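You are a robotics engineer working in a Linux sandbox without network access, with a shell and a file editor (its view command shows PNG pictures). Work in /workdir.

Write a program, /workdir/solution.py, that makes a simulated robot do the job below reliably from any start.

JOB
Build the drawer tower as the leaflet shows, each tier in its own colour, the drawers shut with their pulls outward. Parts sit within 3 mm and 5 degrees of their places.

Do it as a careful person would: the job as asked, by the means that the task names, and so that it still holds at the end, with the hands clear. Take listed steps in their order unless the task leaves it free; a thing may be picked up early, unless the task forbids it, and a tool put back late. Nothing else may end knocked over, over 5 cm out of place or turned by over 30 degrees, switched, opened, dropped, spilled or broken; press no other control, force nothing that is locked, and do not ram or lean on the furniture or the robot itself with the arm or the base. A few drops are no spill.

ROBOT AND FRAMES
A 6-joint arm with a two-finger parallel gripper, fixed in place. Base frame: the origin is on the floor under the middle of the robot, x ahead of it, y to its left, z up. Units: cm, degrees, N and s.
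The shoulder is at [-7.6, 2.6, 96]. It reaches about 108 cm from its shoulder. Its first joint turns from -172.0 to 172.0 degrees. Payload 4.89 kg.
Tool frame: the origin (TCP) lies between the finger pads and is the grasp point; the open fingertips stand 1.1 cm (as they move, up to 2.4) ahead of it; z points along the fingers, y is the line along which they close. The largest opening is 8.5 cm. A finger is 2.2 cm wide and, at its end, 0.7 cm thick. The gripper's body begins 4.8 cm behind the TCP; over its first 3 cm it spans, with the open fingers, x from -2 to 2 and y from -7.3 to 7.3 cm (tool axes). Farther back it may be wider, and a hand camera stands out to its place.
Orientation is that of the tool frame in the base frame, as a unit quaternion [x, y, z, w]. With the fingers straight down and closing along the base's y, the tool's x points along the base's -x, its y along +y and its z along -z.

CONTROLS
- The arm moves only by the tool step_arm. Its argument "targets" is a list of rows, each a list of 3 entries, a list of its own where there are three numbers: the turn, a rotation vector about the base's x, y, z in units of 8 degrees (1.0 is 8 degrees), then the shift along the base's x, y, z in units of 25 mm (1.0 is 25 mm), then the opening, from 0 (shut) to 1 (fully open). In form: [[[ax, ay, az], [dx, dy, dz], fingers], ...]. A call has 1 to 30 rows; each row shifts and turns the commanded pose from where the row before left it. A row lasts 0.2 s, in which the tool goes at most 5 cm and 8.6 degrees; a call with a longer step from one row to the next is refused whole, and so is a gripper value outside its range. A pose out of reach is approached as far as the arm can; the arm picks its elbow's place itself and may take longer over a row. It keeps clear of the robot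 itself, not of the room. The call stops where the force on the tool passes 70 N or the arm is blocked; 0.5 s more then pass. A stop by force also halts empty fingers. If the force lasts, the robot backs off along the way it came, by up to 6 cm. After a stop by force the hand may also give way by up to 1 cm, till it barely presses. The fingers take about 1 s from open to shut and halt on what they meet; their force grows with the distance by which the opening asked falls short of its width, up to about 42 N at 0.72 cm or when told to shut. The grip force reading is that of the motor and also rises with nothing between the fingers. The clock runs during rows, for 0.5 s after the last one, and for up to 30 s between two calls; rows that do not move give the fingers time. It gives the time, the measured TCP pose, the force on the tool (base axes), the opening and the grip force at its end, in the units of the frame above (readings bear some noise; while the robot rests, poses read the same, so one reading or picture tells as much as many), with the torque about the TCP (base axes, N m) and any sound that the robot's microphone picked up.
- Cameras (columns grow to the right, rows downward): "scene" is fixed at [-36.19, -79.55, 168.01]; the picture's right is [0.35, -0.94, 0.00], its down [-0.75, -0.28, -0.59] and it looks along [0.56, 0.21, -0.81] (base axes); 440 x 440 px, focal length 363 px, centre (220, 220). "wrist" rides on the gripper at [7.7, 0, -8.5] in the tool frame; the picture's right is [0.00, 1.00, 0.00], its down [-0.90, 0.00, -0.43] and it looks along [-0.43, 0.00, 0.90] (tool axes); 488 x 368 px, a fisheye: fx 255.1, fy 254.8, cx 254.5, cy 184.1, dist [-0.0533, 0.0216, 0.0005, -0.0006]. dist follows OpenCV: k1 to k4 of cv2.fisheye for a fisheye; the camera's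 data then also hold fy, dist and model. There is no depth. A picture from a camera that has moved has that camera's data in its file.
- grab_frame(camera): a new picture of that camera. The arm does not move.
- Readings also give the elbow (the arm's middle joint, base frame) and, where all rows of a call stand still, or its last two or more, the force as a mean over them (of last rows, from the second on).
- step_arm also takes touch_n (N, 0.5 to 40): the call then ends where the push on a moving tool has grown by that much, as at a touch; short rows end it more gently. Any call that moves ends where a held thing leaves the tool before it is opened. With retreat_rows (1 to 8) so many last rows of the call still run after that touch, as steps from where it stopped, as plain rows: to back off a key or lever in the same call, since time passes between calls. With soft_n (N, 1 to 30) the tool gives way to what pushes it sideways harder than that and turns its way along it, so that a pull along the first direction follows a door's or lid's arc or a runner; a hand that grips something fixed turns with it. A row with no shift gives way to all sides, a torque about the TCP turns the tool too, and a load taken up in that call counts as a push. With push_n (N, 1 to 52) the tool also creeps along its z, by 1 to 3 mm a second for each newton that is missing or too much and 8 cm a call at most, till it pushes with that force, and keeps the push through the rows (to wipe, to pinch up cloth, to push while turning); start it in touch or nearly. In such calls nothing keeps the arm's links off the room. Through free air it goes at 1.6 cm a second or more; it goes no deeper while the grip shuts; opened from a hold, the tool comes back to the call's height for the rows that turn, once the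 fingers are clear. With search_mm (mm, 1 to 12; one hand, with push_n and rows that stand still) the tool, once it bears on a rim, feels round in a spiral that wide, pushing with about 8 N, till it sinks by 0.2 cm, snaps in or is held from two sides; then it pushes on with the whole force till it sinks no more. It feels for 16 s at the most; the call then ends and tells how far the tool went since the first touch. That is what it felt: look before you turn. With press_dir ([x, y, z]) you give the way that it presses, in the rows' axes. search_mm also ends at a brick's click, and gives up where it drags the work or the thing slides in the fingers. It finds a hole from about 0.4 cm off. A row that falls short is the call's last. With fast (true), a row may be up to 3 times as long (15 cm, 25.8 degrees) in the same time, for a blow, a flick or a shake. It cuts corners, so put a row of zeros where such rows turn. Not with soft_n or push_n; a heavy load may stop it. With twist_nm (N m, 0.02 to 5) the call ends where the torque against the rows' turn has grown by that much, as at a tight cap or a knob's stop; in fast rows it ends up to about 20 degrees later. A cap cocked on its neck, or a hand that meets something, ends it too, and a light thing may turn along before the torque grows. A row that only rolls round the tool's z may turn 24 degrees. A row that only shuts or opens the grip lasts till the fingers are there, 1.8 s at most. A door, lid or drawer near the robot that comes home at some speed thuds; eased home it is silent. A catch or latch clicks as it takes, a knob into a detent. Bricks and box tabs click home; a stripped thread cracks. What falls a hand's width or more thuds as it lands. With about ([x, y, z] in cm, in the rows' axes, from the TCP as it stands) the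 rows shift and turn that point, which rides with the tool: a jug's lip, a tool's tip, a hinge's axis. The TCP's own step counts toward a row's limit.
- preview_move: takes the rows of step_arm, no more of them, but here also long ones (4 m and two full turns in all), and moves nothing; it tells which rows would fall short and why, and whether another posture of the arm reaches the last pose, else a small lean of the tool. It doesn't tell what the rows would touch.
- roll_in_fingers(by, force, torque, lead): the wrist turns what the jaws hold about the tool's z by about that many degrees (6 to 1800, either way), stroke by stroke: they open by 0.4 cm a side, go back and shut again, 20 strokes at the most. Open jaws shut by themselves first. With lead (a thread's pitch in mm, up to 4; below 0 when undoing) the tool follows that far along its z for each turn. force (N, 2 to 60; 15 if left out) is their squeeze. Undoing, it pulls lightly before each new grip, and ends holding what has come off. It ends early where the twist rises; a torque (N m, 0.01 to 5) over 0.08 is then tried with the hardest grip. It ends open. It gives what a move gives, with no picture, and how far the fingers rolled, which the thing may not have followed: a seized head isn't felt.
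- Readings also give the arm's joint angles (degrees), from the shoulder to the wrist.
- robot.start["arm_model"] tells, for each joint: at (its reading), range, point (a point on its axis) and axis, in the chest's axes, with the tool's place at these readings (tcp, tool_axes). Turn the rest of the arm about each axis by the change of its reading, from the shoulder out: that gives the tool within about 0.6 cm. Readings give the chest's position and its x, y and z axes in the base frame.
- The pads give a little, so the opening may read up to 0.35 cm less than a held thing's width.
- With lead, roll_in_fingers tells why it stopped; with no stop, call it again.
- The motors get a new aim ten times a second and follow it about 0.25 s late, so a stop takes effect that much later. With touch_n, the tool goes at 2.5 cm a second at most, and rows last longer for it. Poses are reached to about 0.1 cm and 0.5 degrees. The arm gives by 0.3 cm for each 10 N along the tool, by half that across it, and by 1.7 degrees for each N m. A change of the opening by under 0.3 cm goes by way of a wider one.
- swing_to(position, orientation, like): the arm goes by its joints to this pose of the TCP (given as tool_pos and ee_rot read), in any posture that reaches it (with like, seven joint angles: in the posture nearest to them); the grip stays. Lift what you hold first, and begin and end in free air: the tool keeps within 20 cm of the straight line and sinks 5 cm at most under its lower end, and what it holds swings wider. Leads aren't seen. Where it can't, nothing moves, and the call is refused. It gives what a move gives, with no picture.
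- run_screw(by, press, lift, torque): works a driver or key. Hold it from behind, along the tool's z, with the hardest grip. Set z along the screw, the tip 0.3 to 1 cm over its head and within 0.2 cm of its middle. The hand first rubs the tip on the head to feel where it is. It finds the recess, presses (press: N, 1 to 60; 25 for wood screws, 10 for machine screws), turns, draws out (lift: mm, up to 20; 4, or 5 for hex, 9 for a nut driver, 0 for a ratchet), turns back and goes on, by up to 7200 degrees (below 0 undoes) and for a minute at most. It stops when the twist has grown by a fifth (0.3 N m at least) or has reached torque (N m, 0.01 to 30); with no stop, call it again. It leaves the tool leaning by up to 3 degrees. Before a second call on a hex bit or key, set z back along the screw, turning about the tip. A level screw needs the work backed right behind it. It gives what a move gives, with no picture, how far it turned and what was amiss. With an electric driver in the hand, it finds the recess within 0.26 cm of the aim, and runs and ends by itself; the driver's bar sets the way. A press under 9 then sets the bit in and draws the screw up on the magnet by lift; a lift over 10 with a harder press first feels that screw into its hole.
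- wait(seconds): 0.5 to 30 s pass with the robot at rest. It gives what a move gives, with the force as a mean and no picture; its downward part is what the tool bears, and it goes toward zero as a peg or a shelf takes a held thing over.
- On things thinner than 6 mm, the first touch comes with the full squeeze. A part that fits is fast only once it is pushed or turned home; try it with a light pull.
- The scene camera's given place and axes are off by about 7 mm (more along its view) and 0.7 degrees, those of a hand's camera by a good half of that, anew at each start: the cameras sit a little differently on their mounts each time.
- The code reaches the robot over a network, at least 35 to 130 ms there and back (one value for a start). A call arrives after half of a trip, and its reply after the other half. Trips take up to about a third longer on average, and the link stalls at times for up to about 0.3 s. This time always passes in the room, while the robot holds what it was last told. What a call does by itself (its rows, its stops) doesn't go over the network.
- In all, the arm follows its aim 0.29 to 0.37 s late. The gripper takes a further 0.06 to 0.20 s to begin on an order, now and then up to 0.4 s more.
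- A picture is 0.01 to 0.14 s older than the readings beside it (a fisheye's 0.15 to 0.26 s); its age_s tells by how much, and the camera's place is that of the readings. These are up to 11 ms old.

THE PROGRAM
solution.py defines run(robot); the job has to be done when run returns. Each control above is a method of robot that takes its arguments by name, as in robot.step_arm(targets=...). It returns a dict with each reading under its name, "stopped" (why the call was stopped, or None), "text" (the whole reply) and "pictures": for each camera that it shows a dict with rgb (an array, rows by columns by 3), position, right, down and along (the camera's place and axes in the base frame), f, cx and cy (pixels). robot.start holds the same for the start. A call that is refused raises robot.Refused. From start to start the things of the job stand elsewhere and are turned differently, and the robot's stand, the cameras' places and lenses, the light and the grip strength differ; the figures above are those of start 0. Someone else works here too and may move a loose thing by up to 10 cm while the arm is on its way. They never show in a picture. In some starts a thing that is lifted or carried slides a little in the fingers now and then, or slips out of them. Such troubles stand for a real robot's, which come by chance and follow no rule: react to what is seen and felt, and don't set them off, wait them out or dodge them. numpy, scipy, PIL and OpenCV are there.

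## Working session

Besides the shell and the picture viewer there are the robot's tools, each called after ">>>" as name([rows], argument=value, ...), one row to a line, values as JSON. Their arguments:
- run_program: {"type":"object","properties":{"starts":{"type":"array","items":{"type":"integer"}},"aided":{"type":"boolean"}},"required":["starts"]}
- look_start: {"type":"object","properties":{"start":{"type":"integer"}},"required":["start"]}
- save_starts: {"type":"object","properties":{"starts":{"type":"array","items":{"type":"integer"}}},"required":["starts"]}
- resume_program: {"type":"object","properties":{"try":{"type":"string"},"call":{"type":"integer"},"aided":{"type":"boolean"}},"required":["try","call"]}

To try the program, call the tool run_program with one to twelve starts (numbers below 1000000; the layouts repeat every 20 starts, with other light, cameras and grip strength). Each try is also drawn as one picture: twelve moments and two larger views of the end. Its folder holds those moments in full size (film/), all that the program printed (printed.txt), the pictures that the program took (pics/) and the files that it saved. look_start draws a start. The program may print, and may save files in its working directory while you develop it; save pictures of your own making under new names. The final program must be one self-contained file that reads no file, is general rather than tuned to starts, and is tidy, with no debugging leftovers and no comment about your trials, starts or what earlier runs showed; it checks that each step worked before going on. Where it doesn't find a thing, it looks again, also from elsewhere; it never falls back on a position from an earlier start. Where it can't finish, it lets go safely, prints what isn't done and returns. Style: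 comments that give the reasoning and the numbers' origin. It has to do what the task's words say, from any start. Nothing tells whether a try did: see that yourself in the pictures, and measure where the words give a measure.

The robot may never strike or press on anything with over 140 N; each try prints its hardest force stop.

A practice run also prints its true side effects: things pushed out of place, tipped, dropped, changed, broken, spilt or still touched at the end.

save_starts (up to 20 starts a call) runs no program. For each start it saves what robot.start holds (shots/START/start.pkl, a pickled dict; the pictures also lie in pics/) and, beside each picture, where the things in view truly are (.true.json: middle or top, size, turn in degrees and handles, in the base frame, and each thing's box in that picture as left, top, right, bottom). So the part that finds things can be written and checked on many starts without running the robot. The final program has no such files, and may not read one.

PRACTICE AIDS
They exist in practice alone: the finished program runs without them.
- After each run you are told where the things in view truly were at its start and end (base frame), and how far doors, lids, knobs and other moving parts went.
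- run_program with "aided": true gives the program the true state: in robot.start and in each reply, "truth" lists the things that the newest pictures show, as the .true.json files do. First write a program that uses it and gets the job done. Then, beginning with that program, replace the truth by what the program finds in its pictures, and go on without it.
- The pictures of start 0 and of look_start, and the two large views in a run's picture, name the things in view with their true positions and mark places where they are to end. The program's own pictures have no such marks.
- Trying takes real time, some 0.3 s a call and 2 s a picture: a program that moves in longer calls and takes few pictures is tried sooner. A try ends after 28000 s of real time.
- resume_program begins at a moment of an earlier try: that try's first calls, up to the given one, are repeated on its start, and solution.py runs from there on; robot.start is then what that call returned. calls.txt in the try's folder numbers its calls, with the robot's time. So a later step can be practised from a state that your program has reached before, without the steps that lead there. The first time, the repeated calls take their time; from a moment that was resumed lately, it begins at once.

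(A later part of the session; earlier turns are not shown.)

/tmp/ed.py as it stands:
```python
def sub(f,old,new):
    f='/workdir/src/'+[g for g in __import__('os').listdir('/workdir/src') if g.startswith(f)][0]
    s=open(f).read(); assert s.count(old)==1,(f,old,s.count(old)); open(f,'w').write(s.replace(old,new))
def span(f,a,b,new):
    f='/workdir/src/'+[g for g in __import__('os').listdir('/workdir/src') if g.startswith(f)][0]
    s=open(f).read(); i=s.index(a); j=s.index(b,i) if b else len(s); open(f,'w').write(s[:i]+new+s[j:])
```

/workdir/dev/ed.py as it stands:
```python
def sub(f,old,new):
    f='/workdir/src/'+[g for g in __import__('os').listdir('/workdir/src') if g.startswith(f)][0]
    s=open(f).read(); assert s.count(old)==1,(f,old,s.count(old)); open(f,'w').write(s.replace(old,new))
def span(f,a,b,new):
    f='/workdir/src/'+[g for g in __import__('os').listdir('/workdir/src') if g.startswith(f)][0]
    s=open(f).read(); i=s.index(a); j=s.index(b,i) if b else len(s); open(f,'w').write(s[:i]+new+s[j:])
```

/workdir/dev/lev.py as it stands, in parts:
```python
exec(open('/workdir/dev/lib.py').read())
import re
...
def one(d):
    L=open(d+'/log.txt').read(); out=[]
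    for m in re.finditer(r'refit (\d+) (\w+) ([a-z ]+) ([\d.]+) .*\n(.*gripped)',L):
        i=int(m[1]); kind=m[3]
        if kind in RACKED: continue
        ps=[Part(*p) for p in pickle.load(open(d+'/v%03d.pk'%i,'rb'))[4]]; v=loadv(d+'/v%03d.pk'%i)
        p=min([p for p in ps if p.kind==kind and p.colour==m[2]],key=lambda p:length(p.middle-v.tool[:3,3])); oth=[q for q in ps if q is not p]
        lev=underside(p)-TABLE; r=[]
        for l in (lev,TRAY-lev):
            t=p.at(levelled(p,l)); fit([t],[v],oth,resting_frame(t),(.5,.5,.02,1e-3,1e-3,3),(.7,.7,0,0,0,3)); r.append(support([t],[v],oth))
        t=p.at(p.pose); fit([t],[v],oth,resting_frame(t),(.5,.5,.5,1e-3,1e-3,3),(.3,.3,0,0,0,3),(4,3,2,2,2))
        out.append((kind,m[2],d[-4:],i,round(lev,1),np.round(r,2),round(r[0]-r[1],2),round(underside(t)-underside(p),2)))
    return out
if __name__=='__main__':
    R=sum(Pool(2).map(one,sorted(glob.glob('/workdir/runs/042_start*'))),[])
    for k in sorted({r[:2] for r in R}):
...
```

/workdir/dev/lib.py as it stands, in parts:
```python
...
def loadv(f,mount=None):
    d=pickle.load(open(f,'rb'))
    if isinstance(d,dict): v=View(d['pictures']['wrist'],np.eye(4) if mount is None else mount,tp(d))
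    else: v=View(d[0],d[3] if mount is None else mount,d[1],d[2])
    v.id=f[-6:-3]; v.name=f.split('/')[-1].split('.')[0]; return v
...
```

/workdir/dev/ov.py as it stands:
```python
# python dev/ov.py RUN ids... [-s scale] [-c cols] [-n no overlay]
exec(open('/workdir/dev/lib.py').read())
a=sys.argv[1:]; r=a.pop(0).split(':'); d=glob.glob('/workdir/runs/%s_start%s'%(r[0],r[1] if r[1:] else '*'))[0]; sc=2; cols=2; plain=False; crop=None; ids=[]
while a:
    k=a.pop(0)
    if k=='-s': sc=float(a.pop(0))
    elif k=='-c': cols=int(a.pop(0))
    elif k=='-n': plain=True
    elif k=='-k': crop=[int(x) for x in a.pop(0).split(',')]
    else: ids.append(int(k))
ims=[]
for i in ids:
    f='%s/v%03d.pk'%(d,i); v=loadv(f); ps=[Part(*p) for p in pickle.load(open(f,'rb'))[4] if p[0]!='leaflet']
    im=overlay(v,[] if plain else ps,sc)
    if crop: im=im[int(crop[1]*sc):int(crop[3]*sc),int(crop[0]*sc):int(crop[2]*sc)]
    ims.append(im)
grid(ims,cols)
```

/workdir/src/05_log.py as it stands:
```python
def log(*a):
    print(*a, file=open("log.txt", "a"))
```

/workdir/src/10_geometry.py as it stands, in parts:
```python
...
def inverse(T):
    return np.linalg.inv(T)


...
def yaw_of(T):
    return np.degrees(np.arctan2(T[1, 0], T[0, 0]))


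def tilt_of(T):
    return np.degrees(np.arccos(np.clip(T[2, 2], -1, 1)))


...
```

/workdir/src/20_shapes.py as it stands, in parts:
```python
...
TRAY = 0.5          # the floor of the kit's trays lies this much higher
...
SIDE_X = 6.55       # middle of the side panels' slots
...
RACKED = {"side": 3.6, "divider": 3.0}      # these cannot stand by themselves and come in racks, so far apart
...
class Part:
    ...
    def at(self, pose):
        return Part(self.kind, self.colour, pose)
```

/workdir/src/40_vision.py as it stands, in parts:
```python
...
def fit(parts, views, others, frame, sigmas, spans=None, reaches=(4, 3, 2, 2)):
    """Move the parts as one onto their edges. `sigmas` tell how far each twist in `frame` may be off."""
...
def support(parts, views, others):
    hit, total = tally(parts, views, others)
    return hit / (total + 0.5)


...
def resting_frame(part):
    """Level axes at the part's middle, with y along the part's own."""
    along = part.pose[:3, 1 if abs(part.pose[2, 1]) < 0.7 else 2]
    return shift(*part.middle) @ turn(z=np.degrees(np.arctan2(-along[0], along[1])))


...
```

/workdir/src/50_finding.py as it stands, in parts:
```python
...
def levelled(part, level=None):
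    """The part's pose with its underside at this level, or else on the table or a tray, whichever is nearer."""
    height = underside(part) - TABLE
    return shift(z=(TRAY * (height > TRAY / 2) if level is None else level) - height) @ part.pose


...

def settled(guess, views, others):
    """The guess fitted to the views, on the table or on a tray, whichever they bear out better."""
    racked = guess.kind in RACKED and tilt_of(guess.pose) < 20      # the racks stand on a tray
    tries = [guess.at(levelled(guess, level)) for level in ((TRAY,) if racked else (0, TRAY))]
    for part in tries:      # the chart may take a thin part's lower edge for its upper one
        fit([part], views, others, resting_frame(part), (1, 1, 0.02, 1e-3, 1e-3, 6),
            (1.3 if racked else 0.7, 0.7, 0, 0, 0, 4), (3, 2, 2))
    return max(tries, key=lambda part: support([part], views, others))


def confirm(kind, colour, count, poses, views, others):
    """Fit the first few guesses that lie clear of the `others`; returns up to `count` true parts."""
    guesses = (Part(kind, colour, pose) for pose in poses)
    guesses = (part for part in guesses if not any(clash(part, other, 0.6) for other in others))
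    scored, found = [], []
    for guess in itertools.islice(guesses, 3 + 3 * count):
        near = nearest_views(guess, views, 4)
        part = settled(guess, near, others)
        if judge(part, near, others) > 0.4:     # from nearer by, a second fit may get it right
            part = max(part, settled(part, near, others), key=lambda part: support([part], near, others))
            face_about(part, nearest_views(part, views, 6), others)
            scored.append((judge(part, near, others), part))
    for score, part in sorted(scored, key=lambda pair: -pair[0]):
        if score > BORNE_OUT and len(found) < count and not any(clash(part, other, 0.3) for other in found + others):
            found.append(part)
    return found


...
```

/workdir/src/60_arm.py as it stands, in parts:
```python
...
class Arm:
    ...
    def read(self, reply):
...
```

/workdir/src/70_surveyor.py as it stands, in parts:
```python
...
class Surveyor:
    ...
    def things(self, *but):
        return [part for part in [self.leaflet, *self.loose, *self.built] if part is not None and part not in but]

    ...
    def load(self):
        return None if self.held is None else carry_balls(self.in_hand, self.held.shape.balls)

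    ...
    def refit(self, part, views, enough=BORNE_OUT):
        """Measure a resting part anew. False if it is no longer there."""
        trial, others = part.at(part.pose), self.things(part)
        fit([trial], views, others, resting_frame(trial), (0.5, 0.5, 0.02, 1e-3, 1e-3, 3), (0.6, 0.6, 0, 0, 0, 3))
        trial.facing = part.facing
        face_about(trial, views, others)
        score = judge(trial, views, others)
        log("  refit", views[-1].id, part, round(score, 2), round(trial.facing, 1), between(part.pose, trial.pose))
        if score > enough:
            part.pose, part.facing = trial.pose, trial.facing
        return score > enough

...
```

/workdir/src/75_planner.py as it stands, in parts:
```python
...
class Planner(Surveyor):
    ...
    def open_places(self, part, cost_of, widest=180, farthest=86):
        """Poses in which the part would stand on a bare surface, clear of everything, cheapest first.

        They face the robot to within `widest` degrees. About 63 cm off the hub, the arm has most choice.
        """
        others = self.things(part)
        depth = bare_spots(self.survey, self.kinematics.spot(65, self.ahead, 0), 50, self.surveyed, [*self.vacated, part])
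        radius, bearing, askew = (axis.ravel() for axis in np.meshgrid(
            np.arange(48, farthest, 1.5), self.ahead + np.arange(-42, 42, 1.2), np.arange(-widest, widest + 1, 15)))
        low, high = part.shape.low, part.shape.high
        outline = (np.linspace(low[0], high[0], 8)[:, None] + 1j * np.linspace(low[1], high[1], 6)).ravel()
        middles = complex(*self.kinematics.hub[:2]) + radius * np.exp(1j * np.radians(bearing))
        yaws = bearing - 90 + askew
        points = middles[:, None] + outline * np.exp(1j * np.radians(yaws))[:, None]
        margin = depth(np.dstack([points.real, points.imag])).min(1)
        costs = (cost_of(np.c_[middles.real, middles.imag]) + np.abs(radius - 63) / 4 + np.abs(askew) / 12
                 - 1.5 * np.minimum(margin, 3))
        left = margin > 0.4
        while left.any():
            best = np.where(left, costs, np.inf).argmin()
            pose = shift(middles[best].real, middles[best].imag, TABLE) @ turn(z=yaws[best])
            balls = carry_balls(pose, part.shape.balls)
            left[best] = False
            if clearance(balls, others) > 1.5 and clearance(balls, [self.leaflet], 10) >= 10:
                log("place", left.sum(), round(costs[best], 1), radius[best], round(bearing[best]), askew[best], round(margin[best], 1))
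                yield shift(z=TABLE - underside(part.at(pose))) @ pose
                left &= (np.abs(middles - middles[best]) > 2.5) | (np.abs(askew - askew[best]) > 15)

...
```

```bash
cd /workdir; cat > /tmp/e.py <<'E'
exec(open('/workdir/dev/ed.py').read())
sub('50','''def settled(guess, views, others):
    """The guess fitted to the views, on the table or on a tray, whichever they bear out better."""
    racked = guess.kind in RACKED and tilt_of(guess.pose) < 20      # the racks stand on a tray
    tries = [guess.at(levelled(guess, level)) for level in ((TRAY,) if racked else (0, TRAY))]
    for part in tries:      # the chart may take a thin part's lower edge for its upper one
        fit([part], views, others, resting_frame(part), (1, 1, 0.02, 1e-3, 1e-3, 6),
            (1.3 if racked else 0.7, 0.7, 0, 0, 0, 4), (3, 2, 2))
    return max(tries, key=lambda part: support([part], views, others))
''','''def settled(guess, views, others, across=0.7):
    """The guess fitted to the views, on the table or on a tray, whichever they bear out better."""
    racked = guess.kind in RACKED and tilt_of(guess.pose) < 20      # the racks stand on a tray
    tries = [guess.at(levelled(guess, level)) for level in ((TRAY,) if racked else (0, TRAY))]
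    for part in tries:
        fit([part], views, others, resting_frame(part), (1, 1, 0.02, 1e-3, 1e-3, 6), (across, 0.7, 0, 0, 0, 4), (3, 2, 2))
    return max(tries, key=lambda part: support([part], views, others))
''')
sub('50','''        part = settled(guess, near, others)
''','''        across = 1.3 if kind in RACKED else 0.7     # the chart may take a thin part's lower edge for its upper one
        part = settled(guess, near, others, across)
''')
sub('50','part = max(part, settled(part, near, others), key','part = max(part, settled(part, near, others, across), key')
sub('70','''        trial, others = part.at(part.pose), self.things(part)
        fit([trial], views, others, resting_frame(trial), (0.5, 0.5, 0.02, 1e-3, 1e-3, 3), (0.6, 0.6, 0, 0, 0, 3))
        trial.facing''','''        others = self.things(part)
        trial = settled(part, views, others)
        trial.facing''')
E
python /tmp/e.py; for s in 1013 1009 1012; do echo $s; awk '/STEP 3 /,/STEP 4 /' runs/042_start$s/log.txt | cut -c1-150; done; for d in runs/042_start*; do awk '/STEP 3 /,/STEP 4 /' $d/log.txt | grep -E 'plan|check' | cut -c1-150; done
```

```text
1013
STEP 3 ('wide drawer', 'pink') 220.9 call 112
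plan pink wide drawer 0.0 [-55.99  42.17  82.82 124.99  90.   -11.32] [-67.84  35.21  94.82 130.03  90.    77.79]
  refit 30 pink wide drawer 0.91 21.7 [-0.01 -0.    0.03  0.   -0.    0.01]
  gripped 0.27 24.5 [-0.37 -0.27  0.01] [-0.04 -0.05 -0.03 -0.06  0.15 -0.01]
  taken 31 pink wide drawer [-0.01 -0.01  0.06  0.07 -0.08 -0.07]
  lifted 0.27 [-0.15  0.02 -0.8 ] 234.7
  held 32 pink wide drawer 0.76 0.78 0.83  [ 0.01  0.01 -0.01 -0.33  0.1  -0.09]
  held 33 pink wide drawer 0.76 0.78 0.83  [ 0.01  0.02  0.01 -0.44  0.03 -0.12]
  track 33 pink base 0.87 [0.04 0.02 0.18]
  seat [-0.   -0.83  4.67 -0.15  0.03  0.2 ] 0.27
  seat [ 0.04 -0.66  4.64  0.15 -0.18  0.09] 0.27
  held 34 pink wide drawer 0.76 0.8 0.85  [-0.04  0.    0.   -0.14 -0.42  0.  ]
  seat [ 0.04 -0.67  4.64 -0.19 -0.06  0.1 ] 0.27
  held 35 pink wide drawer 0.76 0.82 0.87  [ 0.01 -0.01  0.   -0.07 -0.49 -0.04]
  seat [-0.02 -0.73  4.72 -0.24  0.28  0.17] 0.27
  held 36 pink wide drawer 0.76 0.82 0.87  [ 0.01  0.03  0.02  0.11 -0.12  0.03]
  seat [-0.03 -0.7   4.67  0.02 -0.12 -0.27] 0.27
  seat [-0.   -0.66  4.63  0.01  0.24 -0.26] 0.27
  held 37 pink wide drawer 0.76 0.82 0.87  [-0.01 -0.02  0.02  0.01  0.41 -0.04]
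  held 38 pink wide drawer 0.76 0.79 0.84  [-0.01  0.03  0.01 -0.1   0.23  0.05]
  track 38 pink base 0.94 [-0.01 -0.    0.  ]
  seat [-0.   -0.68  4.76  0.04  0.11  0.22] 0.27
  held 39 pink wide drawer 0.76 0.82 0.87  [-0.   -0.02  0.   -0.21 -0.62  0.02]
  seat [ 0.02 -0.74  4.63 -0.38 -0.07  0.28] 0.27
  held 40 pink wide drawer 0.76 0.82 0.87  [-0.01 -0.    0.01 -0.26 -0.36 -0.11]
  seat [-0.05 -0.68  4.71 -0.07 -0.13  0.02] 0.27
  seat [ 0.06 -0.65  4.71  0.07 -0.06  0.13] 0.27
  seat [ 0.01 -0.71  4.64 -0.04 -0.02  0.13] 0.27
  held 41 pink wide drawer 0.76 0.84 0.89  [-0.    0.01  0.01  0.01 -0.58 -0.  ]
  seat [-0.03 -0.66  4.66 -0.07  0.01  0.03] 0.27
  held 42 pink wide drawer 0.76 0.87 0.92  [0.   0.02 0.02 0.16 0.4  0.14]
  seat [-0.04 -0.76  4.72 -0.01  0.09  0.28] 0.27
  held 43 pink wide drawer 0.76 0.88 0.93  [-0.   -0.02  0.02  0.03  0.33 -0.12]
  seat [-0.01 -0.7   4.79  0.13  0.02  0.16] 0.27
  held 44 pink wide drawer 0.76 0.85 0.9  [ 0.01  0.    0.   -0.11 -0.04 -0.  ]
  held 45 pink wide drawer 0.76 0.83 0.88  [ 0.01 -0.01  0.01  0.06 -0.01 -0.01]
  track 45 pink base 0.89 [0.   0.06 0.14]
  seat [ 0.03 -0.17  0.19  0.09 -0.02  0.  ] 0.27
  track 46 pink base 0.94 [ 0.03 -0.01  0.26]
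  check 46 pink wide drawer 0.93 [ 0.03 -0.12  0.05  0.11 -0.32  0.02]
STEP 4 ('divider', 'yellow') 378.6 call 244
1009
STEP 3 ('wide drawer', 'pink') 203.2 call 106
plan pink wide drawer 0.0 [-80.39  22.42 119.26 141.68  90.    53.22] [-68.81  32.05 100.55 132.6   90.    77.94]
  refit 27 pink wide drawer 0.9 18.4 [-0.02 -0.02  0.01 -0.    0.   -0.09]
  gripped 0.25 39.2 [ 0.08  0.06 -0.05] [ 0.02 -0.    0.12  0.06  0.15 -0.14]
  taken 28 pink wide drawer [ 0.02  0.03  0.   -0.17 -0.16 -0.24]
  lifted 0.25 [ 0.13  0.19 -0.91] 219.1
  held 29 pink wide drawer 0.8 0.83 0.88  [-0.01  0.03  0.03 -0.08  0.23  0.  ]
  held 30 pink wide drawer 0.8 0.79 0.84  [-0.03 -0.01  0.01 -0.27  0.01 -0.1 ]
  track 30 pink base 0.83 [-0.01 -0.06  0.22]
  seat [ 0.08 -0.71  4.64 -0.13 -0.49  0.16] 0.25
  held 31 pink wide drawer 0.8 0.79 0.84  [ 0.01 -0.    0.01 -0.12 -0.02 -0.01]
  seat [ 0.03 -0.64  4.67  0.21 -0.17  0.15] 0.25
  held 32 pink wide drawer 0.8 0.78 0.83  [ 0.02  0.    0.01 -0.08 -0.01 -0.02]
  seat [-0.01 -0.64  4.71  0.19  0.04  0.13] 0.25
  held 33 pink wide drawer 0.8 0.79 0.84  [-0.02 -0.01  0.01 -0.06  0.01  0.06]
  seat [-0.02 -0.69  4.73  0.27  0.13  0.15] 0.25
  held 34 pink wide drawer 0.8 0.79 0.84  [ 0.01 -0.    0.01 -0.04 -0.04 -0.06]
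  held 35 pink wide drawer 0.8 0.79 0.84  [ 0.01 -0.01  0.   -0.05 -0.02 -0.02]
  track 35 pink base 0.81 [0.03 0.   0.13]
  seat [ 0.09 -0.09  0.14  0.04 -0.01 -0.01] 0.25
  track 36 pink base 0.84 [0.03 0.09 0.12]
  check 36 pink wide drawer 0.9 [ 0.1  -0.15  0.08  0.25 -0.31  0.23]
STEP 4 ('divider', 'yellow') 279.6 call 167
1012
STEP 3 ('wide drawer', 'pink') 225.7 call 116
plan pink wide drawer 0.0 [-51.26  41.41  84.28 125.69  90.    -1.47] [-64.18  27.52 108.49 136.    90.    76.7 ]
  refit 28 pink wide drawer 0.89 14.3 [ 0.    0.05  0.04  0.   -0.    0.05]
  gripped 0.28 29.1 [-0.23 -0.15 -0.01] [-0.13 -0.09  0.02 -0.1   0.05  0.2 ]
  taken 29 pink wide drawer [ 0.07  0.04  0.04  0.07 -0.12 -0.22]
  lifted 0.28 [-0.11  0.15 -0.65] 241.7
  held 30 pink wide drawer 0.75 0.72 0.77  [-0.02  0.01 -0.   -0.11  0.14  0.05]
  held 31 pink wide drawer 0.75 0.53 0.82 MOVED [-0.05 -0.   -0.38 -1.19  0.56 -0.18]
  track 31 pink base 0.9 [-0.02  0.04  0.39]
  seat [ 0.09 -0.68  4.68  0.1  -0.1   0.13] 0.28
  seat [-0.02 -0.74  4.68  0.14  0.37  0.02] 0.28
  seat [-0.05 -0.07  0.16 -0.12 -0.03  0.02] 0.27
  track 32 pink base 0.81 [0.01 0.02 0.35]
  check 32 pink wide drawer 0.9 [-0.01 -0.1   0.08 -0.23 -0.05 -0.07]
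STEP 4 ('divider', 'yellow') 280.1 call 153
plan pink wide drawer 0.0 [-52.49  51.55  64.81 116.36  90.    -6.85] [-66.67  37.52  90.59 128.1   90.    46.65]
  check 31 pink wide drawer 0.92 [ 0.04 -0.06  0.06  0.08 -0.23 -0.16]
plan pink wide drawer 0.0 [-20.36  29.21 106.52 135.73  90.   -16.9 ] [-45.56  24.23 114.08 138.31  90.    75.83]
  check 34 pink wide drawer 0.91 [ 0.08 -0.    0.03 -0.32 -0.36 -0.24]
plan pink wide drawer 0.0 [-59.53  35.15  95.88 131.02  90.   -12.62] [-71.28  32.03 100.55 132.58  90.    77.69]
  check 39 pink wide drawer 0.96 [ 0.   -0.03  0.07 -0.14 -0.05  0.09]
plan pink wide drawer 0.0 [-50.71  43.24  80.78 124.03  90.   -14.14] [-64.32  30.55 103.15 133.7   90.    77.07]
  check 35 pink wide drawer 0.95 [ 0.01 -0.01  0.08  0.23 -0.03  0.23]
plan pink wide drawer 0.0 [-57.89  35.55  95.13 130.68  90.    -6.84] [-69.4   32.16 100.31 132.47  90.    78.12]
  check 33 pink wide drawer 0.93 [ 0.    0.01  0.04 -0.16 -0.01  0.07]
plan pink wide drawer 0.0 [-80.39  22.42 119.26 141.68  90.    53.22] [-68.81  32.05 100.55 132.6   90.    77.94]
  check 36 pink wide drawer 0.9 [ 0.1  -0.15  0.08  0.25 -0.31  0.23]
plan pink wide drawer 0.0 [-51.26  41.41  84.28 125.69  90.    -1.47] [-64.18  27.52 108.49 136.    90.    76.7 ]
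  check 32 pink wide drawer 0.9 [-0.01 -0.1   0.08 -0.23 -0.05 -0.07]
plan pink wide drawer 0.0 [-55.99  42.17  82.82 124.99  90.   -11.32] [-67.84  35.21  94.82 130.03  90.    77.79]
  check 46 pink wide drawer 0.93 [ 0.03 -0.12  0.05  0.11 -0.32  0.02]
plan pink wide drawer 0.0 [-57.41  44.62  78.12 122.74  90.   -22.54] [-68.96  36.64  92.13 128.76  90.    78.66]
  check 31 pink wide drawer 0.96 [ 0.02 -0.04  0.02 -0.05 -0.2  -0.03]
plan pink wide drawer 0.0 [-55.31  35.53  95.14 130.67  90.   -10.05] [-71.36  32.05 100.52 132.57  90.    78.17]
  check 31 pink wide drawer 0.93 [ 0.07 -0.04  0.03  0.03 -0.26 -0.04]
plan pink wide drawer 0.0 [-52.95  53.5   60.98 114.48  90.    -5.58] [-62.62  45.27  76.08 121.36  90.    78.66]
  check 32 pink wide drawer 0.94 [ 0.04 -0.08  0.03  0.22 -0.01 -0.15]
plan pink wide drawer 0.0 [-52.67  37.82  90.94 128.76  90.    -3.9 ] [-66.07  27.52 108.43 135.95  90.    76.58]
  check 32 pink wide drawer 0.94 [-0.02 -0.02  0.05 -0.08  0.05 -0.08]
```

```bash
cd /workdir; python dev/ov.py 042:1013 29 33 38 45 -s 2.4 -c 2 -k 40,0,450,330
```

```text
(no output)
```

View /workdir/v/a.png

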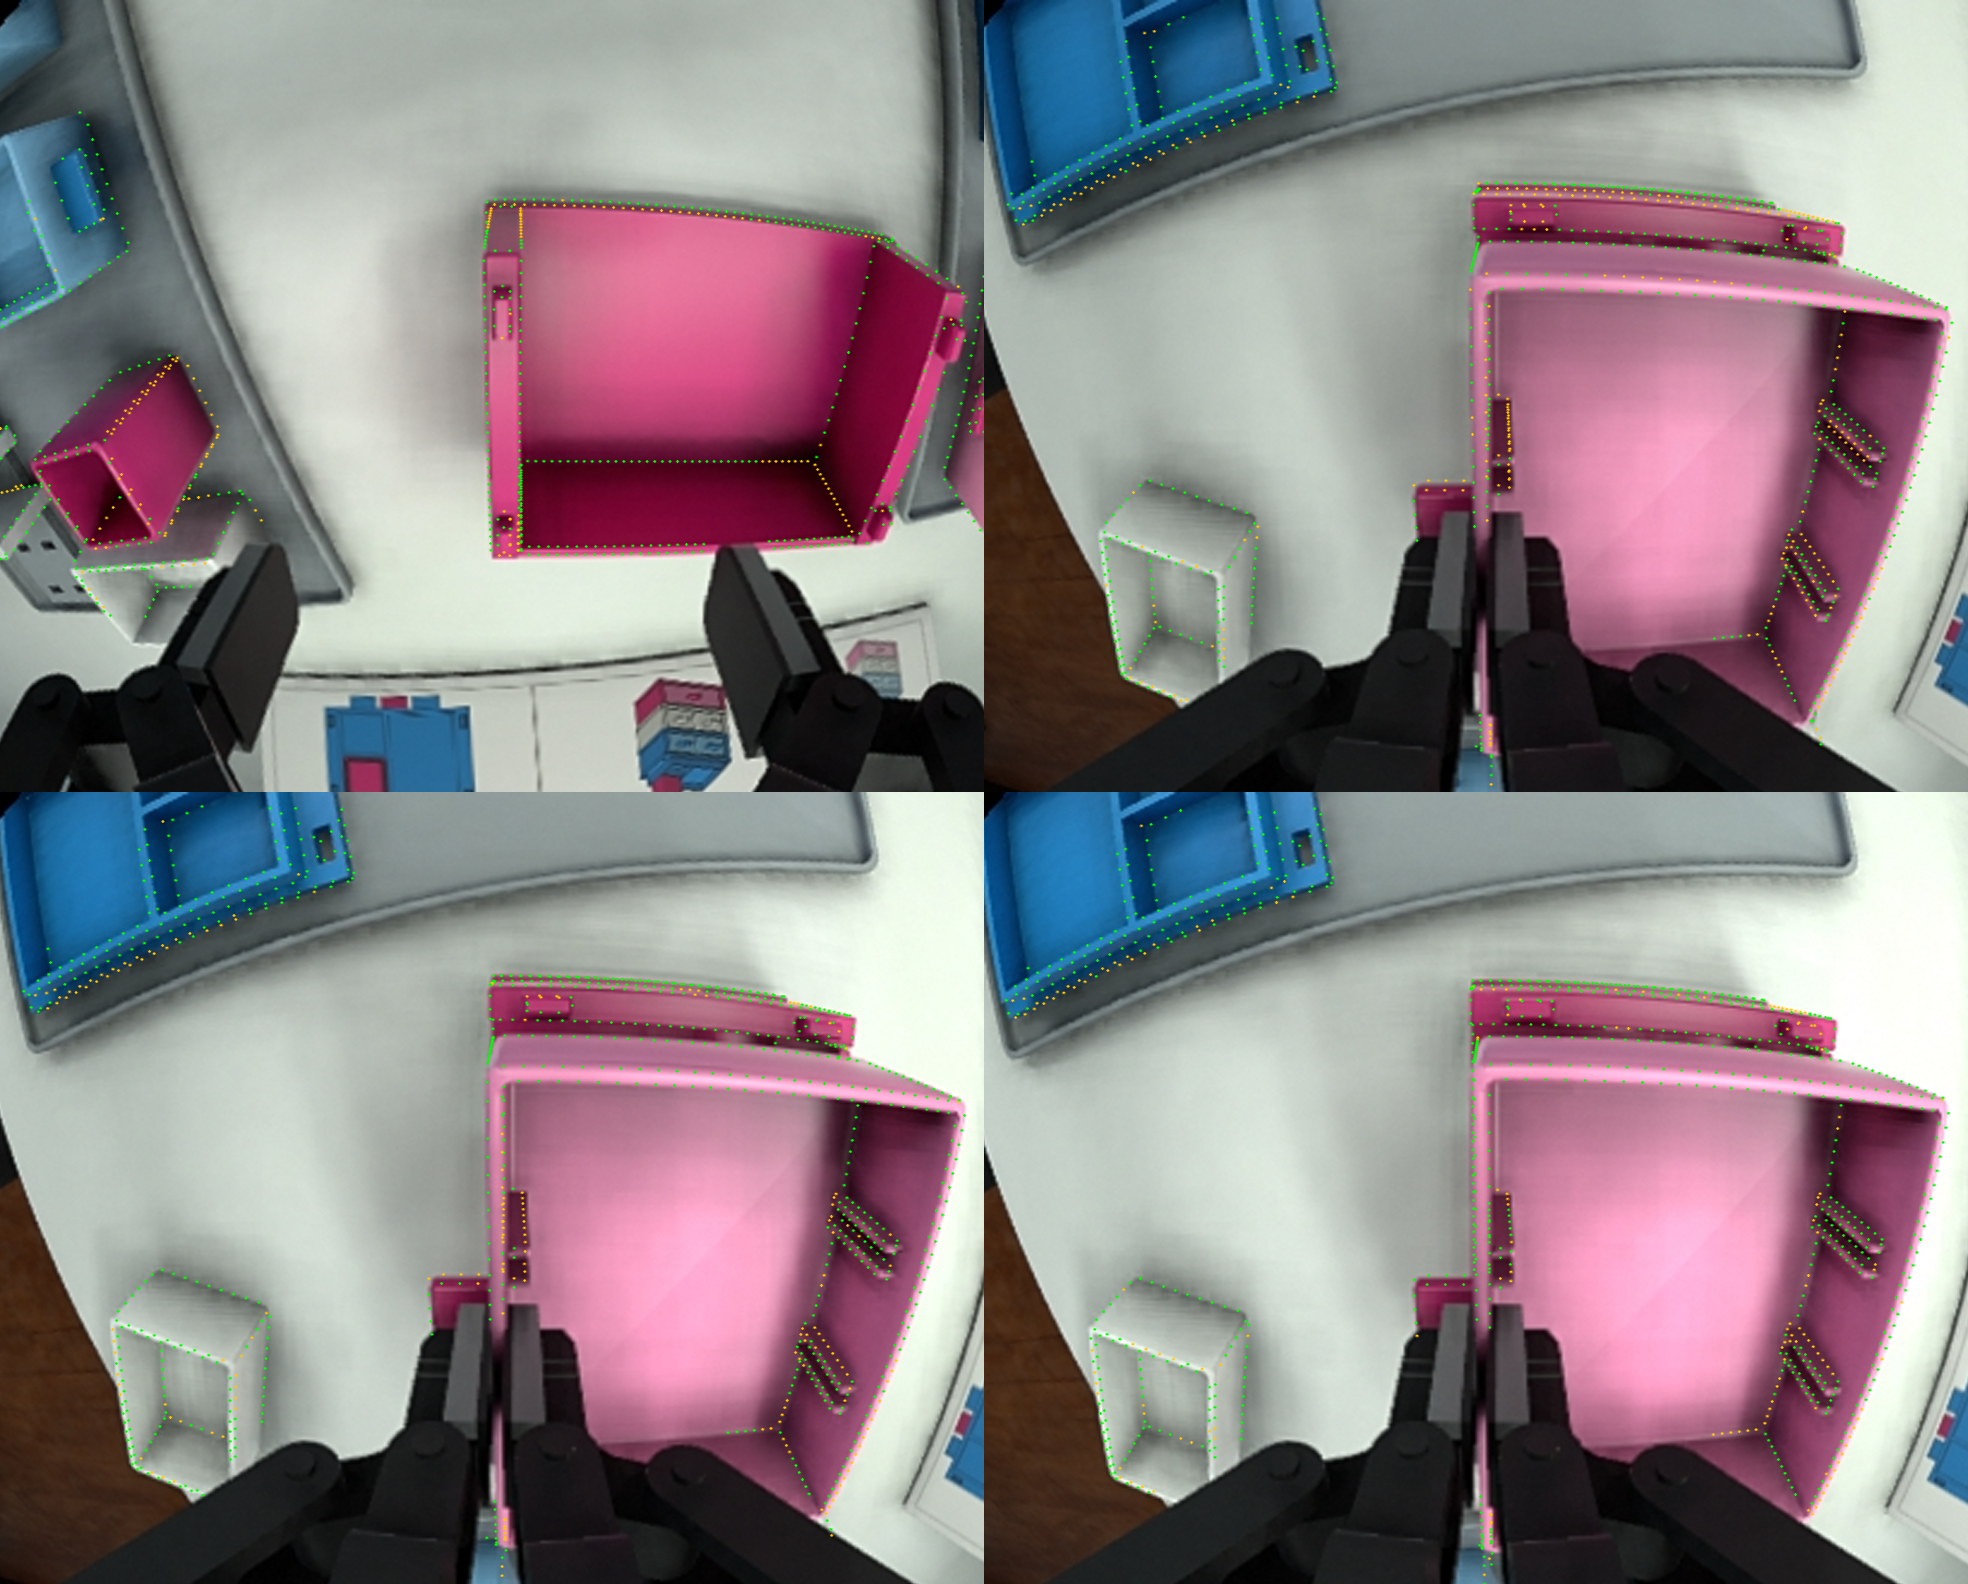

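```bash
cd /workdir; cat > dev/gap.py <<'E'
exec(open('/workdir/dev/lib.py').read())
import re
for d in sorted(glob.glob('/workdir/runs/042_start*')):
    L=open(d+'/log.txt').read()
    c=int(re.findall(r'check (\d+) pink side',L)[-1]); s3=L[L.index('STEP 3 '):L.index('STEP 4 ')]
    t=int(re.findall(r'track (\d+) pink base',s3)[0]); e=int(re.findall(r'check (\d+) pink wide',s3)[-1])
    def P(i): return [Part(*p) for p in pickle.load(open(d+'/v%03d.pk'%i,'rb'))[4]]
    def meas(i,ref):
        v=loadv(d+'/v%03d.pk'%i); ps=P(i); base=[p for p in ps if p.kind=='base'][0]; sides=[p for p in ps if p.kind=='side' and p.colour=='pink']
        sides.sort(key=lambda p:(inverse(base.pose)@p.pose)[0,3]); out=[]
        for p in [base]+sides:
            q=p.at(p.pose); fit([q],[v],[o for o in ps if o is not p],q.pose,(.2,.2,1e-3,1e-3,1e-3,1.5),reaches=(3,2,2,2))
            T=inverse(ref)@q.pose; out.append(np.array([T[0,3]-(0 if p is base else np.sign(T[0,3])*SIDE_X),T[1,3],(yaw_of(T)+90)%180-90]))
        return out
    ref=[p for p in P(t+1) if p.kind=='base'][0].pose
    a=meas(c,ref); b=meas(e,ref)
    g=lambda m:[round(.35+m[2][0]-m[1][0]-y*np.radians(m[2][2]-m[1][2]),2) for y in (-5,4)]
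    print(d[-4:],s3.count('seat'),'before',*a,g(a),'| after',*b,g(b))
E
python dev/gap.py
```

```text
1003 1 before [ 0.02 -0.03 -0.29] [-0.03 -0.02 -0.05] [-0.03 -0.03 -0.33] [np.float64(0.32), np.float64(0.36)] | after [ 0.02  0.03 -0.12] [-0.01  0.05  0.05] [0.1  0.09 0.24] [np.float64(0.47), np.float64(0.44)]
1004 1 before [-0.01 -0.04  0.1 ] [ 0.01 -0.07 -0.32] [ 0.06 -0.   -0.18] [np.float64(0.41), np.float64(0.39)] | after [0.05 0.02 0.45] [ 0.01 -0.04  0.14] [ 0.09 -0.04 -0.13] [np.float64(0.41), np.float64(0.45)]
1006 1 before [-0.01 -0.02  0.07] [-0.04  0.    0.15] [ 0.05 -0.13 -0.45] [np.float64(0.38), np.float64(0.48)] | after [ 0.05  0.   -0.07] [0.01 0.01 0.41] [ 0.09 -0.1  -0.49] [np.float64(0.35), np.float64(0.49)]
1007 1 before [-0.04  0.04 -0.28] [-0.02 -0.04 -0.13] [-0.03  0.05 -0.26] [np.float64(0.33), np.float64(0.35)] | after [-0.03  0.05 -0.02] [-0.01 -0.    0.21] [-0.   -0.03 -0.19] [np.float64(0.32), np.float64(0.38)]
1008 1 before [-0.01 -0.02 -0.07] [-0.05 -0.01  0.18] [-0.01 -0.06 -0.36] [np.float64(0.34), np.float64(0.42)] | after [0.   0.   0.09] [-0.02  0.05  0.26] [-0.04 -0.05 -0.13] [np.float64(0.29), np.float64(0.35)]
1009 5 before [ 0.05  0.06 -0.46] [-0.02  0.06  0.54] [ 0.01 -0.05 -0.05] [np.float64(0.33), np.float64(0.42)] | after [ 0.04  0.09 -0.02] [0.06 0.02 1.07] [ 0.07 -0.05  0.44] [np.float64(0.3), np.float64(0.4)]
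1012 3 before [ 0.03 -0.04  0.05] [-0.01 -0.02 -0.07] [ 0.04 -0.16 -0.57] [np.float64(0.36), np.float64(0.44)] | after [0.05 0.01 0.3 ] [0.02 0.01 0.37] [ 0.09  0.07 -0.14] [np.float64(0.37), np.float64(0.45)]
1013 15 before [-0.01 -0.02 -0.25] [-0.02 -0.01  0.02] [-0.05 -0.11  0.22] [np.float64(0.34), np.float64(0.31)] | after [0.02 0.04 0.3 ] [0.02 0.03 0.7 ] [ 0.03 -0.    0.41] [np.float64(0.33), np.float64(0.38)]
1017 1 before [ 0.03  0.02 -0.08] [-0.   -0.07 -0.06] [ 0.08 -0.05 -0.17] [np.float64(0.42), np.float64(0.44)] | after [ 0.03  0.01 -0.15] [-0.01 -0.01  0.27] [ 0.05 -0.1  -0.16] [np.float64(0.37), np.float64(0.44)]
1019 1 before [ 0.02 -0.07 -0.2 ] [-0.01 -0.01 -0.22] [ 0.01 -0.14 -0.25] [np.float64(0.36), np.float64(0.37)] | after [ 0.01 -0.06  0.17] [-0.01 -0.01  0.19] [-0.03  0.06 -0.29] [np.float64(0.28), np.float64(0.36)]
1022 1 before [-0.06 -0.03 -0.19] [-0.07  0.01 -0.04] [ 0.02 -0.06 -0.49] [np.float64(0.39), np.float64(0.46)] | after [0.02 0.05 0.05] [ 0.04 -0.    0.38] [-0.02  0.05 -0.14] [np.float64(0.25), np.float64(0.33)]
1034 1 before [-0.06  0.05  0.43] [-0.07  0.04  0.55] [-0.09  0.09  0.51] [np.float64(0.32), np.float64(0.33)] | after [-0.    0.05  0.37] [-0.01  0.05  0.29] [-0.05  0.03  0.48] [np.float64(0.32), np.float64(0.29)]
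```

```bash
cd /workdir; cat > dev/creep.py <<'E'
exec(open('/workdir/dev/lib.py').read())
import re
from multiprocessing import Pool
def one(d):
    L=open(d+'/log.txt').read(); out=[d]
    for m in re.finditer(r'STEP (\d+)|check (\d+) \w+ ([a-z ]+) |pushed.*|track (\d+) \w+ deck.*\n  held',L[L.index('STEP 12 '):]):
        if not (m[2] or m[4]):
            if A: out.append('  '+m[0])
            continue
        if m[3] in ('cup','top'): continue
        i=int(m[2] or m[4]); v=loadv(d+'/v%03d.pk'%i); ps=[Part(*p) for p in pickle.load(open(d+'/v%03d.pk'%i,'rb'))[4]]
        pl=sorted([p for p in ps if p.kind in ('base','deck','top')],key=lambda p:p.pose[2,3]); ref=pl[0].pose; r=[]
        for p in pl:
            q=p.at(p.pose); s=fit([q],[v],[o for o in ps if o is not p],q.pose,(.3,.3,1e-3,1e-3,1e-3,1),reaches=(3,2,2,2))
            r.append((inverse(ref)@q.pose)[:2,3])
        r=np.array(r)-r[0]; s='  %3d y %s x %s'%(i,r[1:,1],r[1:,0])
        if s!=out[-1]: out.append(s)
    return '\n'.join(out)
A=0
if __name__=='__main__':
    for r in Pool(2).map(one,sorted(glob.glob('/workdir/runs/'+sys.argv[1]))): print(r)
E
python dev/creep.py '042_start100[3467]'
```

```text
/workdir/runs/042_start1003
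   71 y [-0.   -0.02  3.23] x [-0.    0.   -7.72]
   77 y [0.04 0.14 0.18] x [0.05 0.09 0.08]
   79 y [0.07 0.19 0.22] x [-0.13  0.07  0.1 ]
   83 y [0.06 0.22 0.24] x [-0.11 -0.05  0.09]
   86 y [0.05 0.19 0.24] x [0.07 0.01 0.1 ]
   90 y [0.06 0.17 0.19] x [0.15 0.02 0.11]
   92 y [-0.11  0.03  0.08] x [ 0.13 -0.05  0.09]
   96 y [0.33 0.14 0.21] x [ 0.11 -0.04  0.08]
   98 y [-0.06  0.11  0.12] x [0.19 0.03 0.17]
  104 y [0.03 0.1  0.25] x [ 0.2  -0.02  0.12]
  105 y [0.07 0.16 0.29] x [0.19 0.09 0.15]
  106 y [ 0.06 -0.11  0.18] x [-0.06 -0.03  0.15]
  107 y [0.05 0.07 0.28] x [-0.13 -0.05  0.12]
/workdir/runs/042_start1004
   74 y [0.   0.02 5.64] x [-0.   -0.    3.57]
   80 y [ 0.03 -0.03  0.06] x [0.02 0.01 0.05]
   82 y [0.06 0.03 0.09] x [-0.1   0.04  0.13]
   86 y [0.04 0.04 0.06] x [-0.16 -0.02  0.09]
   88 y [0.07 0.05 0.11] x [-0.14 -0.04  0.09]
   92 y [0.05 0.01 0.08] x [-0.17 -0.08  0.09]
   94 y [0.08 0.04 0.16] x [ 0.19 -0.04  0.06]
  103 y [0.02 0.05 0.09] x [ 0.21 -0.06  0.09]
  105 y [0.13 0.13 0.21] x [0.26 0.04 0.14]
  111 y [0.01 0.02 0.08] x [0.26 0.22 0.12]
  112 y [0.02 0.01 0.13] x [-0.1  -0.01  0.16]
  113 y [0.12 0.12 0.2 ] x [-0.16 -0.07  0.1 ]
/workdir/runs/042_start1006
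   80 y [ 0.   -0.03  4.69] x [ 0.    0.03 -7.57]
   91 y [-0.01  0.08  0.19] x [-0.14 -0.14 -0.12]
   93 y [0.02 0.12 0.21] x [-0.12 -0.   -0.2 ]
  102 y [-0.    0.15  0.21] x [-0.12 -0.06 -0.17]
  104 y [0.06 0.05 0.26] x [-0.16 -0.05 -0.15]
  108 y [0.06 0.11 0.23] x [-0.14 -0.02 -0.13]
  110 y [-0.11 -0.03  0.09] x [-0.09 -0.12 -0.09]
  114 y [-0.14 -0.1   0.06] x [-0.14 -0.17 -0.11]
  116 y [-0.11 -0.03  0.09] x [-0.1  -0.15 -0.09]
  122 y [-0.07  0.05  0.19] x [-0.07 -0.2  -0.1 ]
  123 y [ 0.05  0.12 -0.04] x [-0.14 -0.2  -0.12]
  124 y [0.04 0.12 0.25] x [-0.01  0.13 -0.13]
/workdir/runs/042_start1007
   75 y [-0.   -0.02  5.73] x [ 0.   -0.02 -7.02]
   81 y [0.04 0.08 0.18] x [0.09 0.05 0.09]
   83 y [0.07 0.16 0.2 ] x [-0.08  0.09  0.11]
   92 y [0.07 0.12 0.2 ] x [-0.1  -0.02  0.13]
   94 y [0.07 0.06 0.22] x [0.15 0.02 0.11]
   98 y [0.06 0.04 0.17] x [ 0.14 -0.02  0.13]
  100 y [0.08 0.15 0.23] x [0.08 0.02 0.05]
  104 y [0.07 0.16 0.2 ] x [ 0.12 -0.13  0.08]
  106 y [0.01 0.04 0.16] x [0.12 0.15 0.09]
  112 y [0.07 0.19 0.28] x [0.2  0.22 0.16]
  113 y [0.09 0.21 0.28] x [0.02 0.07 0.11]
  114 y [ 0.07  0.09 -0.  ] x [-0.12 -0.13  0.13]
  115 y [0.07 0.09 0.22] x [0.12 0.12 0.12]
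```

```bash
cd /workdir; cat > dev/chk.py <<'E'
import re,glob,sys,numpy as np,collections
np.set_printoptions(precision=2,suppress=True,linewidth=200)
D=collections.defaultdict(list); S=collections.defaultdict(list); Tk=collections.defaultdict(list)
for d in sorted(sum([glob.glob('/workdir/runs/'+a+'_start*') for a in sys.argv[1:]],[])):
    L=open(d+'/log.txt').read()
    for b in L.split('STEP ')[1:]:
        k=int(b.split()[0]); c=re.findall(r'check \d+ [a-z ]+ [\d.]+ \[(.*)\]',b); s=re.findall(r'seat \[(.*)\]',b); t=re.findall(r'track \d+ [a-z ]+ [\d.]+ \[(.*)\]',b)
        if c: D[k].append([float(x) for x in c[0].split()])
        if s: S[k].append([float(x) for x in s[-1].split()])
        if len(t)>1: Tk[k].append([float(x) for x in t[0].split()]+[float(x) for x in t[-1].split()])
for k in sorted(D): print(k,'check',np.mean(D[k],0)[[0,1,2,5]],'sd',np.std(D[k],0)[[0,1,5]],'seat',np.mean(S[k],0)[[0,1,2]] if S[k] else '','track',np.mean(Tk[k],0))
E
python dev/chk.py 042
```

```text
1 check [-0.01 -0.02  0.04 -0.08] sd [0.05 0.06 0.3 ] seat [-0.02  0.01  0.01] track [ 0.01  0.05  0.08 -0.02 -0.01 -0.17]
2 check [ 0.02 -0.04  0.05  0.06] sd [0.04 0.06 0.22] seat [ 0.01 -0.01  0.01] track [-0.04  0.01  0.02  0.02  0.01  0.17]
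3 check [ 0.03 -0.05  0.05 -0.01] sd [0.04 0.05 0.14] seat [-0.   -0.03  0.11] track [0.01 0.01 0.15 0.01 0.02 0.15]
4 check [-0.01 -0.01  0.01 -0.08] sd [0.04 0.03 0.31] seat [0.03 0.03 0.12] track [-0.02 -0.01 -0.07  0.01 -0.01 -0.03]
5 check [-0.   -0.    0.   -0.06] sd [0.03 0.03 0.18] seat [0.01 0.03 0.13] track [ 0.03 -0.01  0.01 -0.01  0.   -0.08]
6 check [-0.    0.   -0.01  0.02] sd [0.01 0.01 0.03] seat [0.   0.   0.04] track [-0.    0.03 -0.03  0.02 -0.02 -0.08]
7 check [ 0.   -0.   -0.    0.01] sd [0.04 0.06 0.16] seat [-0.01  0.    0.01] track [-0.01  0.05  0.03 -0.01  0.   -0.09]
8 check [ 0.01 -0.01 -0.02  0.01] sd [0.02 0.06 0.14] seat [ 0.01 -0.02  0.04] track [-0.05  0.02 -0.09  0.02 -0.    0.21]
9 check [-0.    0.01  0.    0.02] sd [0.01 0.01 0.04] seat [0.02 0.02 0.02] track [ 0.04  0.01  0.06  0.02 -0.   -0.05]
10 check [-0.01 -0.05  0.06 -0.16] sd [0.04 0.05 0.31] seat [-0.02  0.    0.02] track [-0.01  0.05  0.07 -0.02 -0.01 -0.22]
11 check [ 0.01 -0.02  0.03  0.08] sd [0.03 0.04 0.2 ] seat [ 0.01 -0.02  0.03] track [-0.03  0.04 -0.    0.03 -0.    0.17]
12 check [ 0.   -0.    0.    0.01] sd [0.   0.01 0.02] seat [-0.02  0.04  0.04] track [-0.   -0.02  0.04 -0.    0.03 -0.02]
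13 check [ 0.06 -0.02  0.01 -0.11] sd [0.05 0.09 0.41] seat  track [ 0.02 -0.05  0.02 -0.02 -0.02  0.01]
14 check [-0.04  0.    0.01 -0.28] sd [0.06 0.1  0.55] seat  track [ 0.01  0.    0.11 -0.01 -0.01 -0.01]
15 check [ 0.05 -0.07  0.01 -0.14] sd [0.05 0.06 0.46] seat  track [ 0.04  0.07 -0.1  -0.02  0.02  0.01]
16 check [-0.04 -0.1   0.   -0.02] sd [0.05 0.08 0.25] seat  track [ 0.01  0.01 -0.04 -0.01  0.01  0.07]
17 check [ 0.01 -0.05  0.15 -0.17] sd [0.06 0.08 0.31] seat [0.02 0.02 0.08] track [-0.02 -0.04  0.05 -0.    0.02  0.02]
```

```bash
cd /workdir; f=$(ls shots/1013/pics/*scene*.true.json 2>/dev/null || ls shots/1013/*.true.json | head -1); head -c 900 $f; echo; cat dev/sum.py
```

```text
{"time_s": 0.0, "things": [{"name": "tower base", "centre": [42.5, -61.3, 77.8], "size": [14.3, 10.0, 5.5], "yaw": 92.0, "tilt": 0, "foot_top_z": [75.0, 80.5], "box": [148, 188, 204, 252]}, {"name": "side panel", "centre": [25.9, -89.4, 78.6], "size": [0.9, 10.0, 6.0], "yaw": 135.0, "tilt": 0, "foot_top_z": [75.6, 81.6], "box": [199, 119, 218, 149]}, {"name": "side panel", "centre": [23.3, -86.9, 78.6], "size": [0.9, 10.0, 6.0], "yaw": 135.0, "tilt": 0, "foot_top_z": [75.6, 81.6], "box": [210, 123, 229, 155]}, {"name": "wide drawer", "centre": [59.3, -48.3, 77.6], "size": [12.0, 10.7, 4.2], "yaw": -45.0, "tilt": 0, "foot_top_z": [75.5, 79.7], "box": [71, 249, 146, 313]}, {"name": "divider", "centre": [10.6, -74.4, 77.3], "size": [0.3, 8.6, 3.7], "yaw": 135.0, "tilt": 0, "foot_top_z": [75.5, 79.2], "box": [270, 147, 284, 171]}, {"name": "divider", "centre": [8.5, -72.3, 77.3], "size": [0.
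# one line per start: what happened at each step
import sys,re,glob
for a in sys.argv[1:]:
  for d in sorted(glob.glob('/workdir/runs/%s*'%a)):
    out=d.split('/')[-1]+':'
    for l in open(d+'/log.txt'):
        w=l.split(); n=re.findall(r'-?\d+\.?\d*(?:e-?\d+)?',l)
        if not w: continue
        if w[0]=='STEP': out+=' |%s'%w[1]
        elif w[0]=='seat': out+=' S%.1f'%float(n[2])
        elif w[0]=='slid': out+=' D%.1f'%-float(n[1]) if abs(float(n[1])+8.3)>.2 else ''
        elif w[0]=='nudge': out+=' NUDGE'
        elif 'MOVED' in l: out+=' m'
        elif w[0]=='stood': out+=' sq'
        elif w[0] in('LOST','SOUND'): out+=' '+w[0]
        elif w[0]=='TROUBLE': out+=' T(%s)'%' '.join(w[1:-3])[:60]
    print(out)
```

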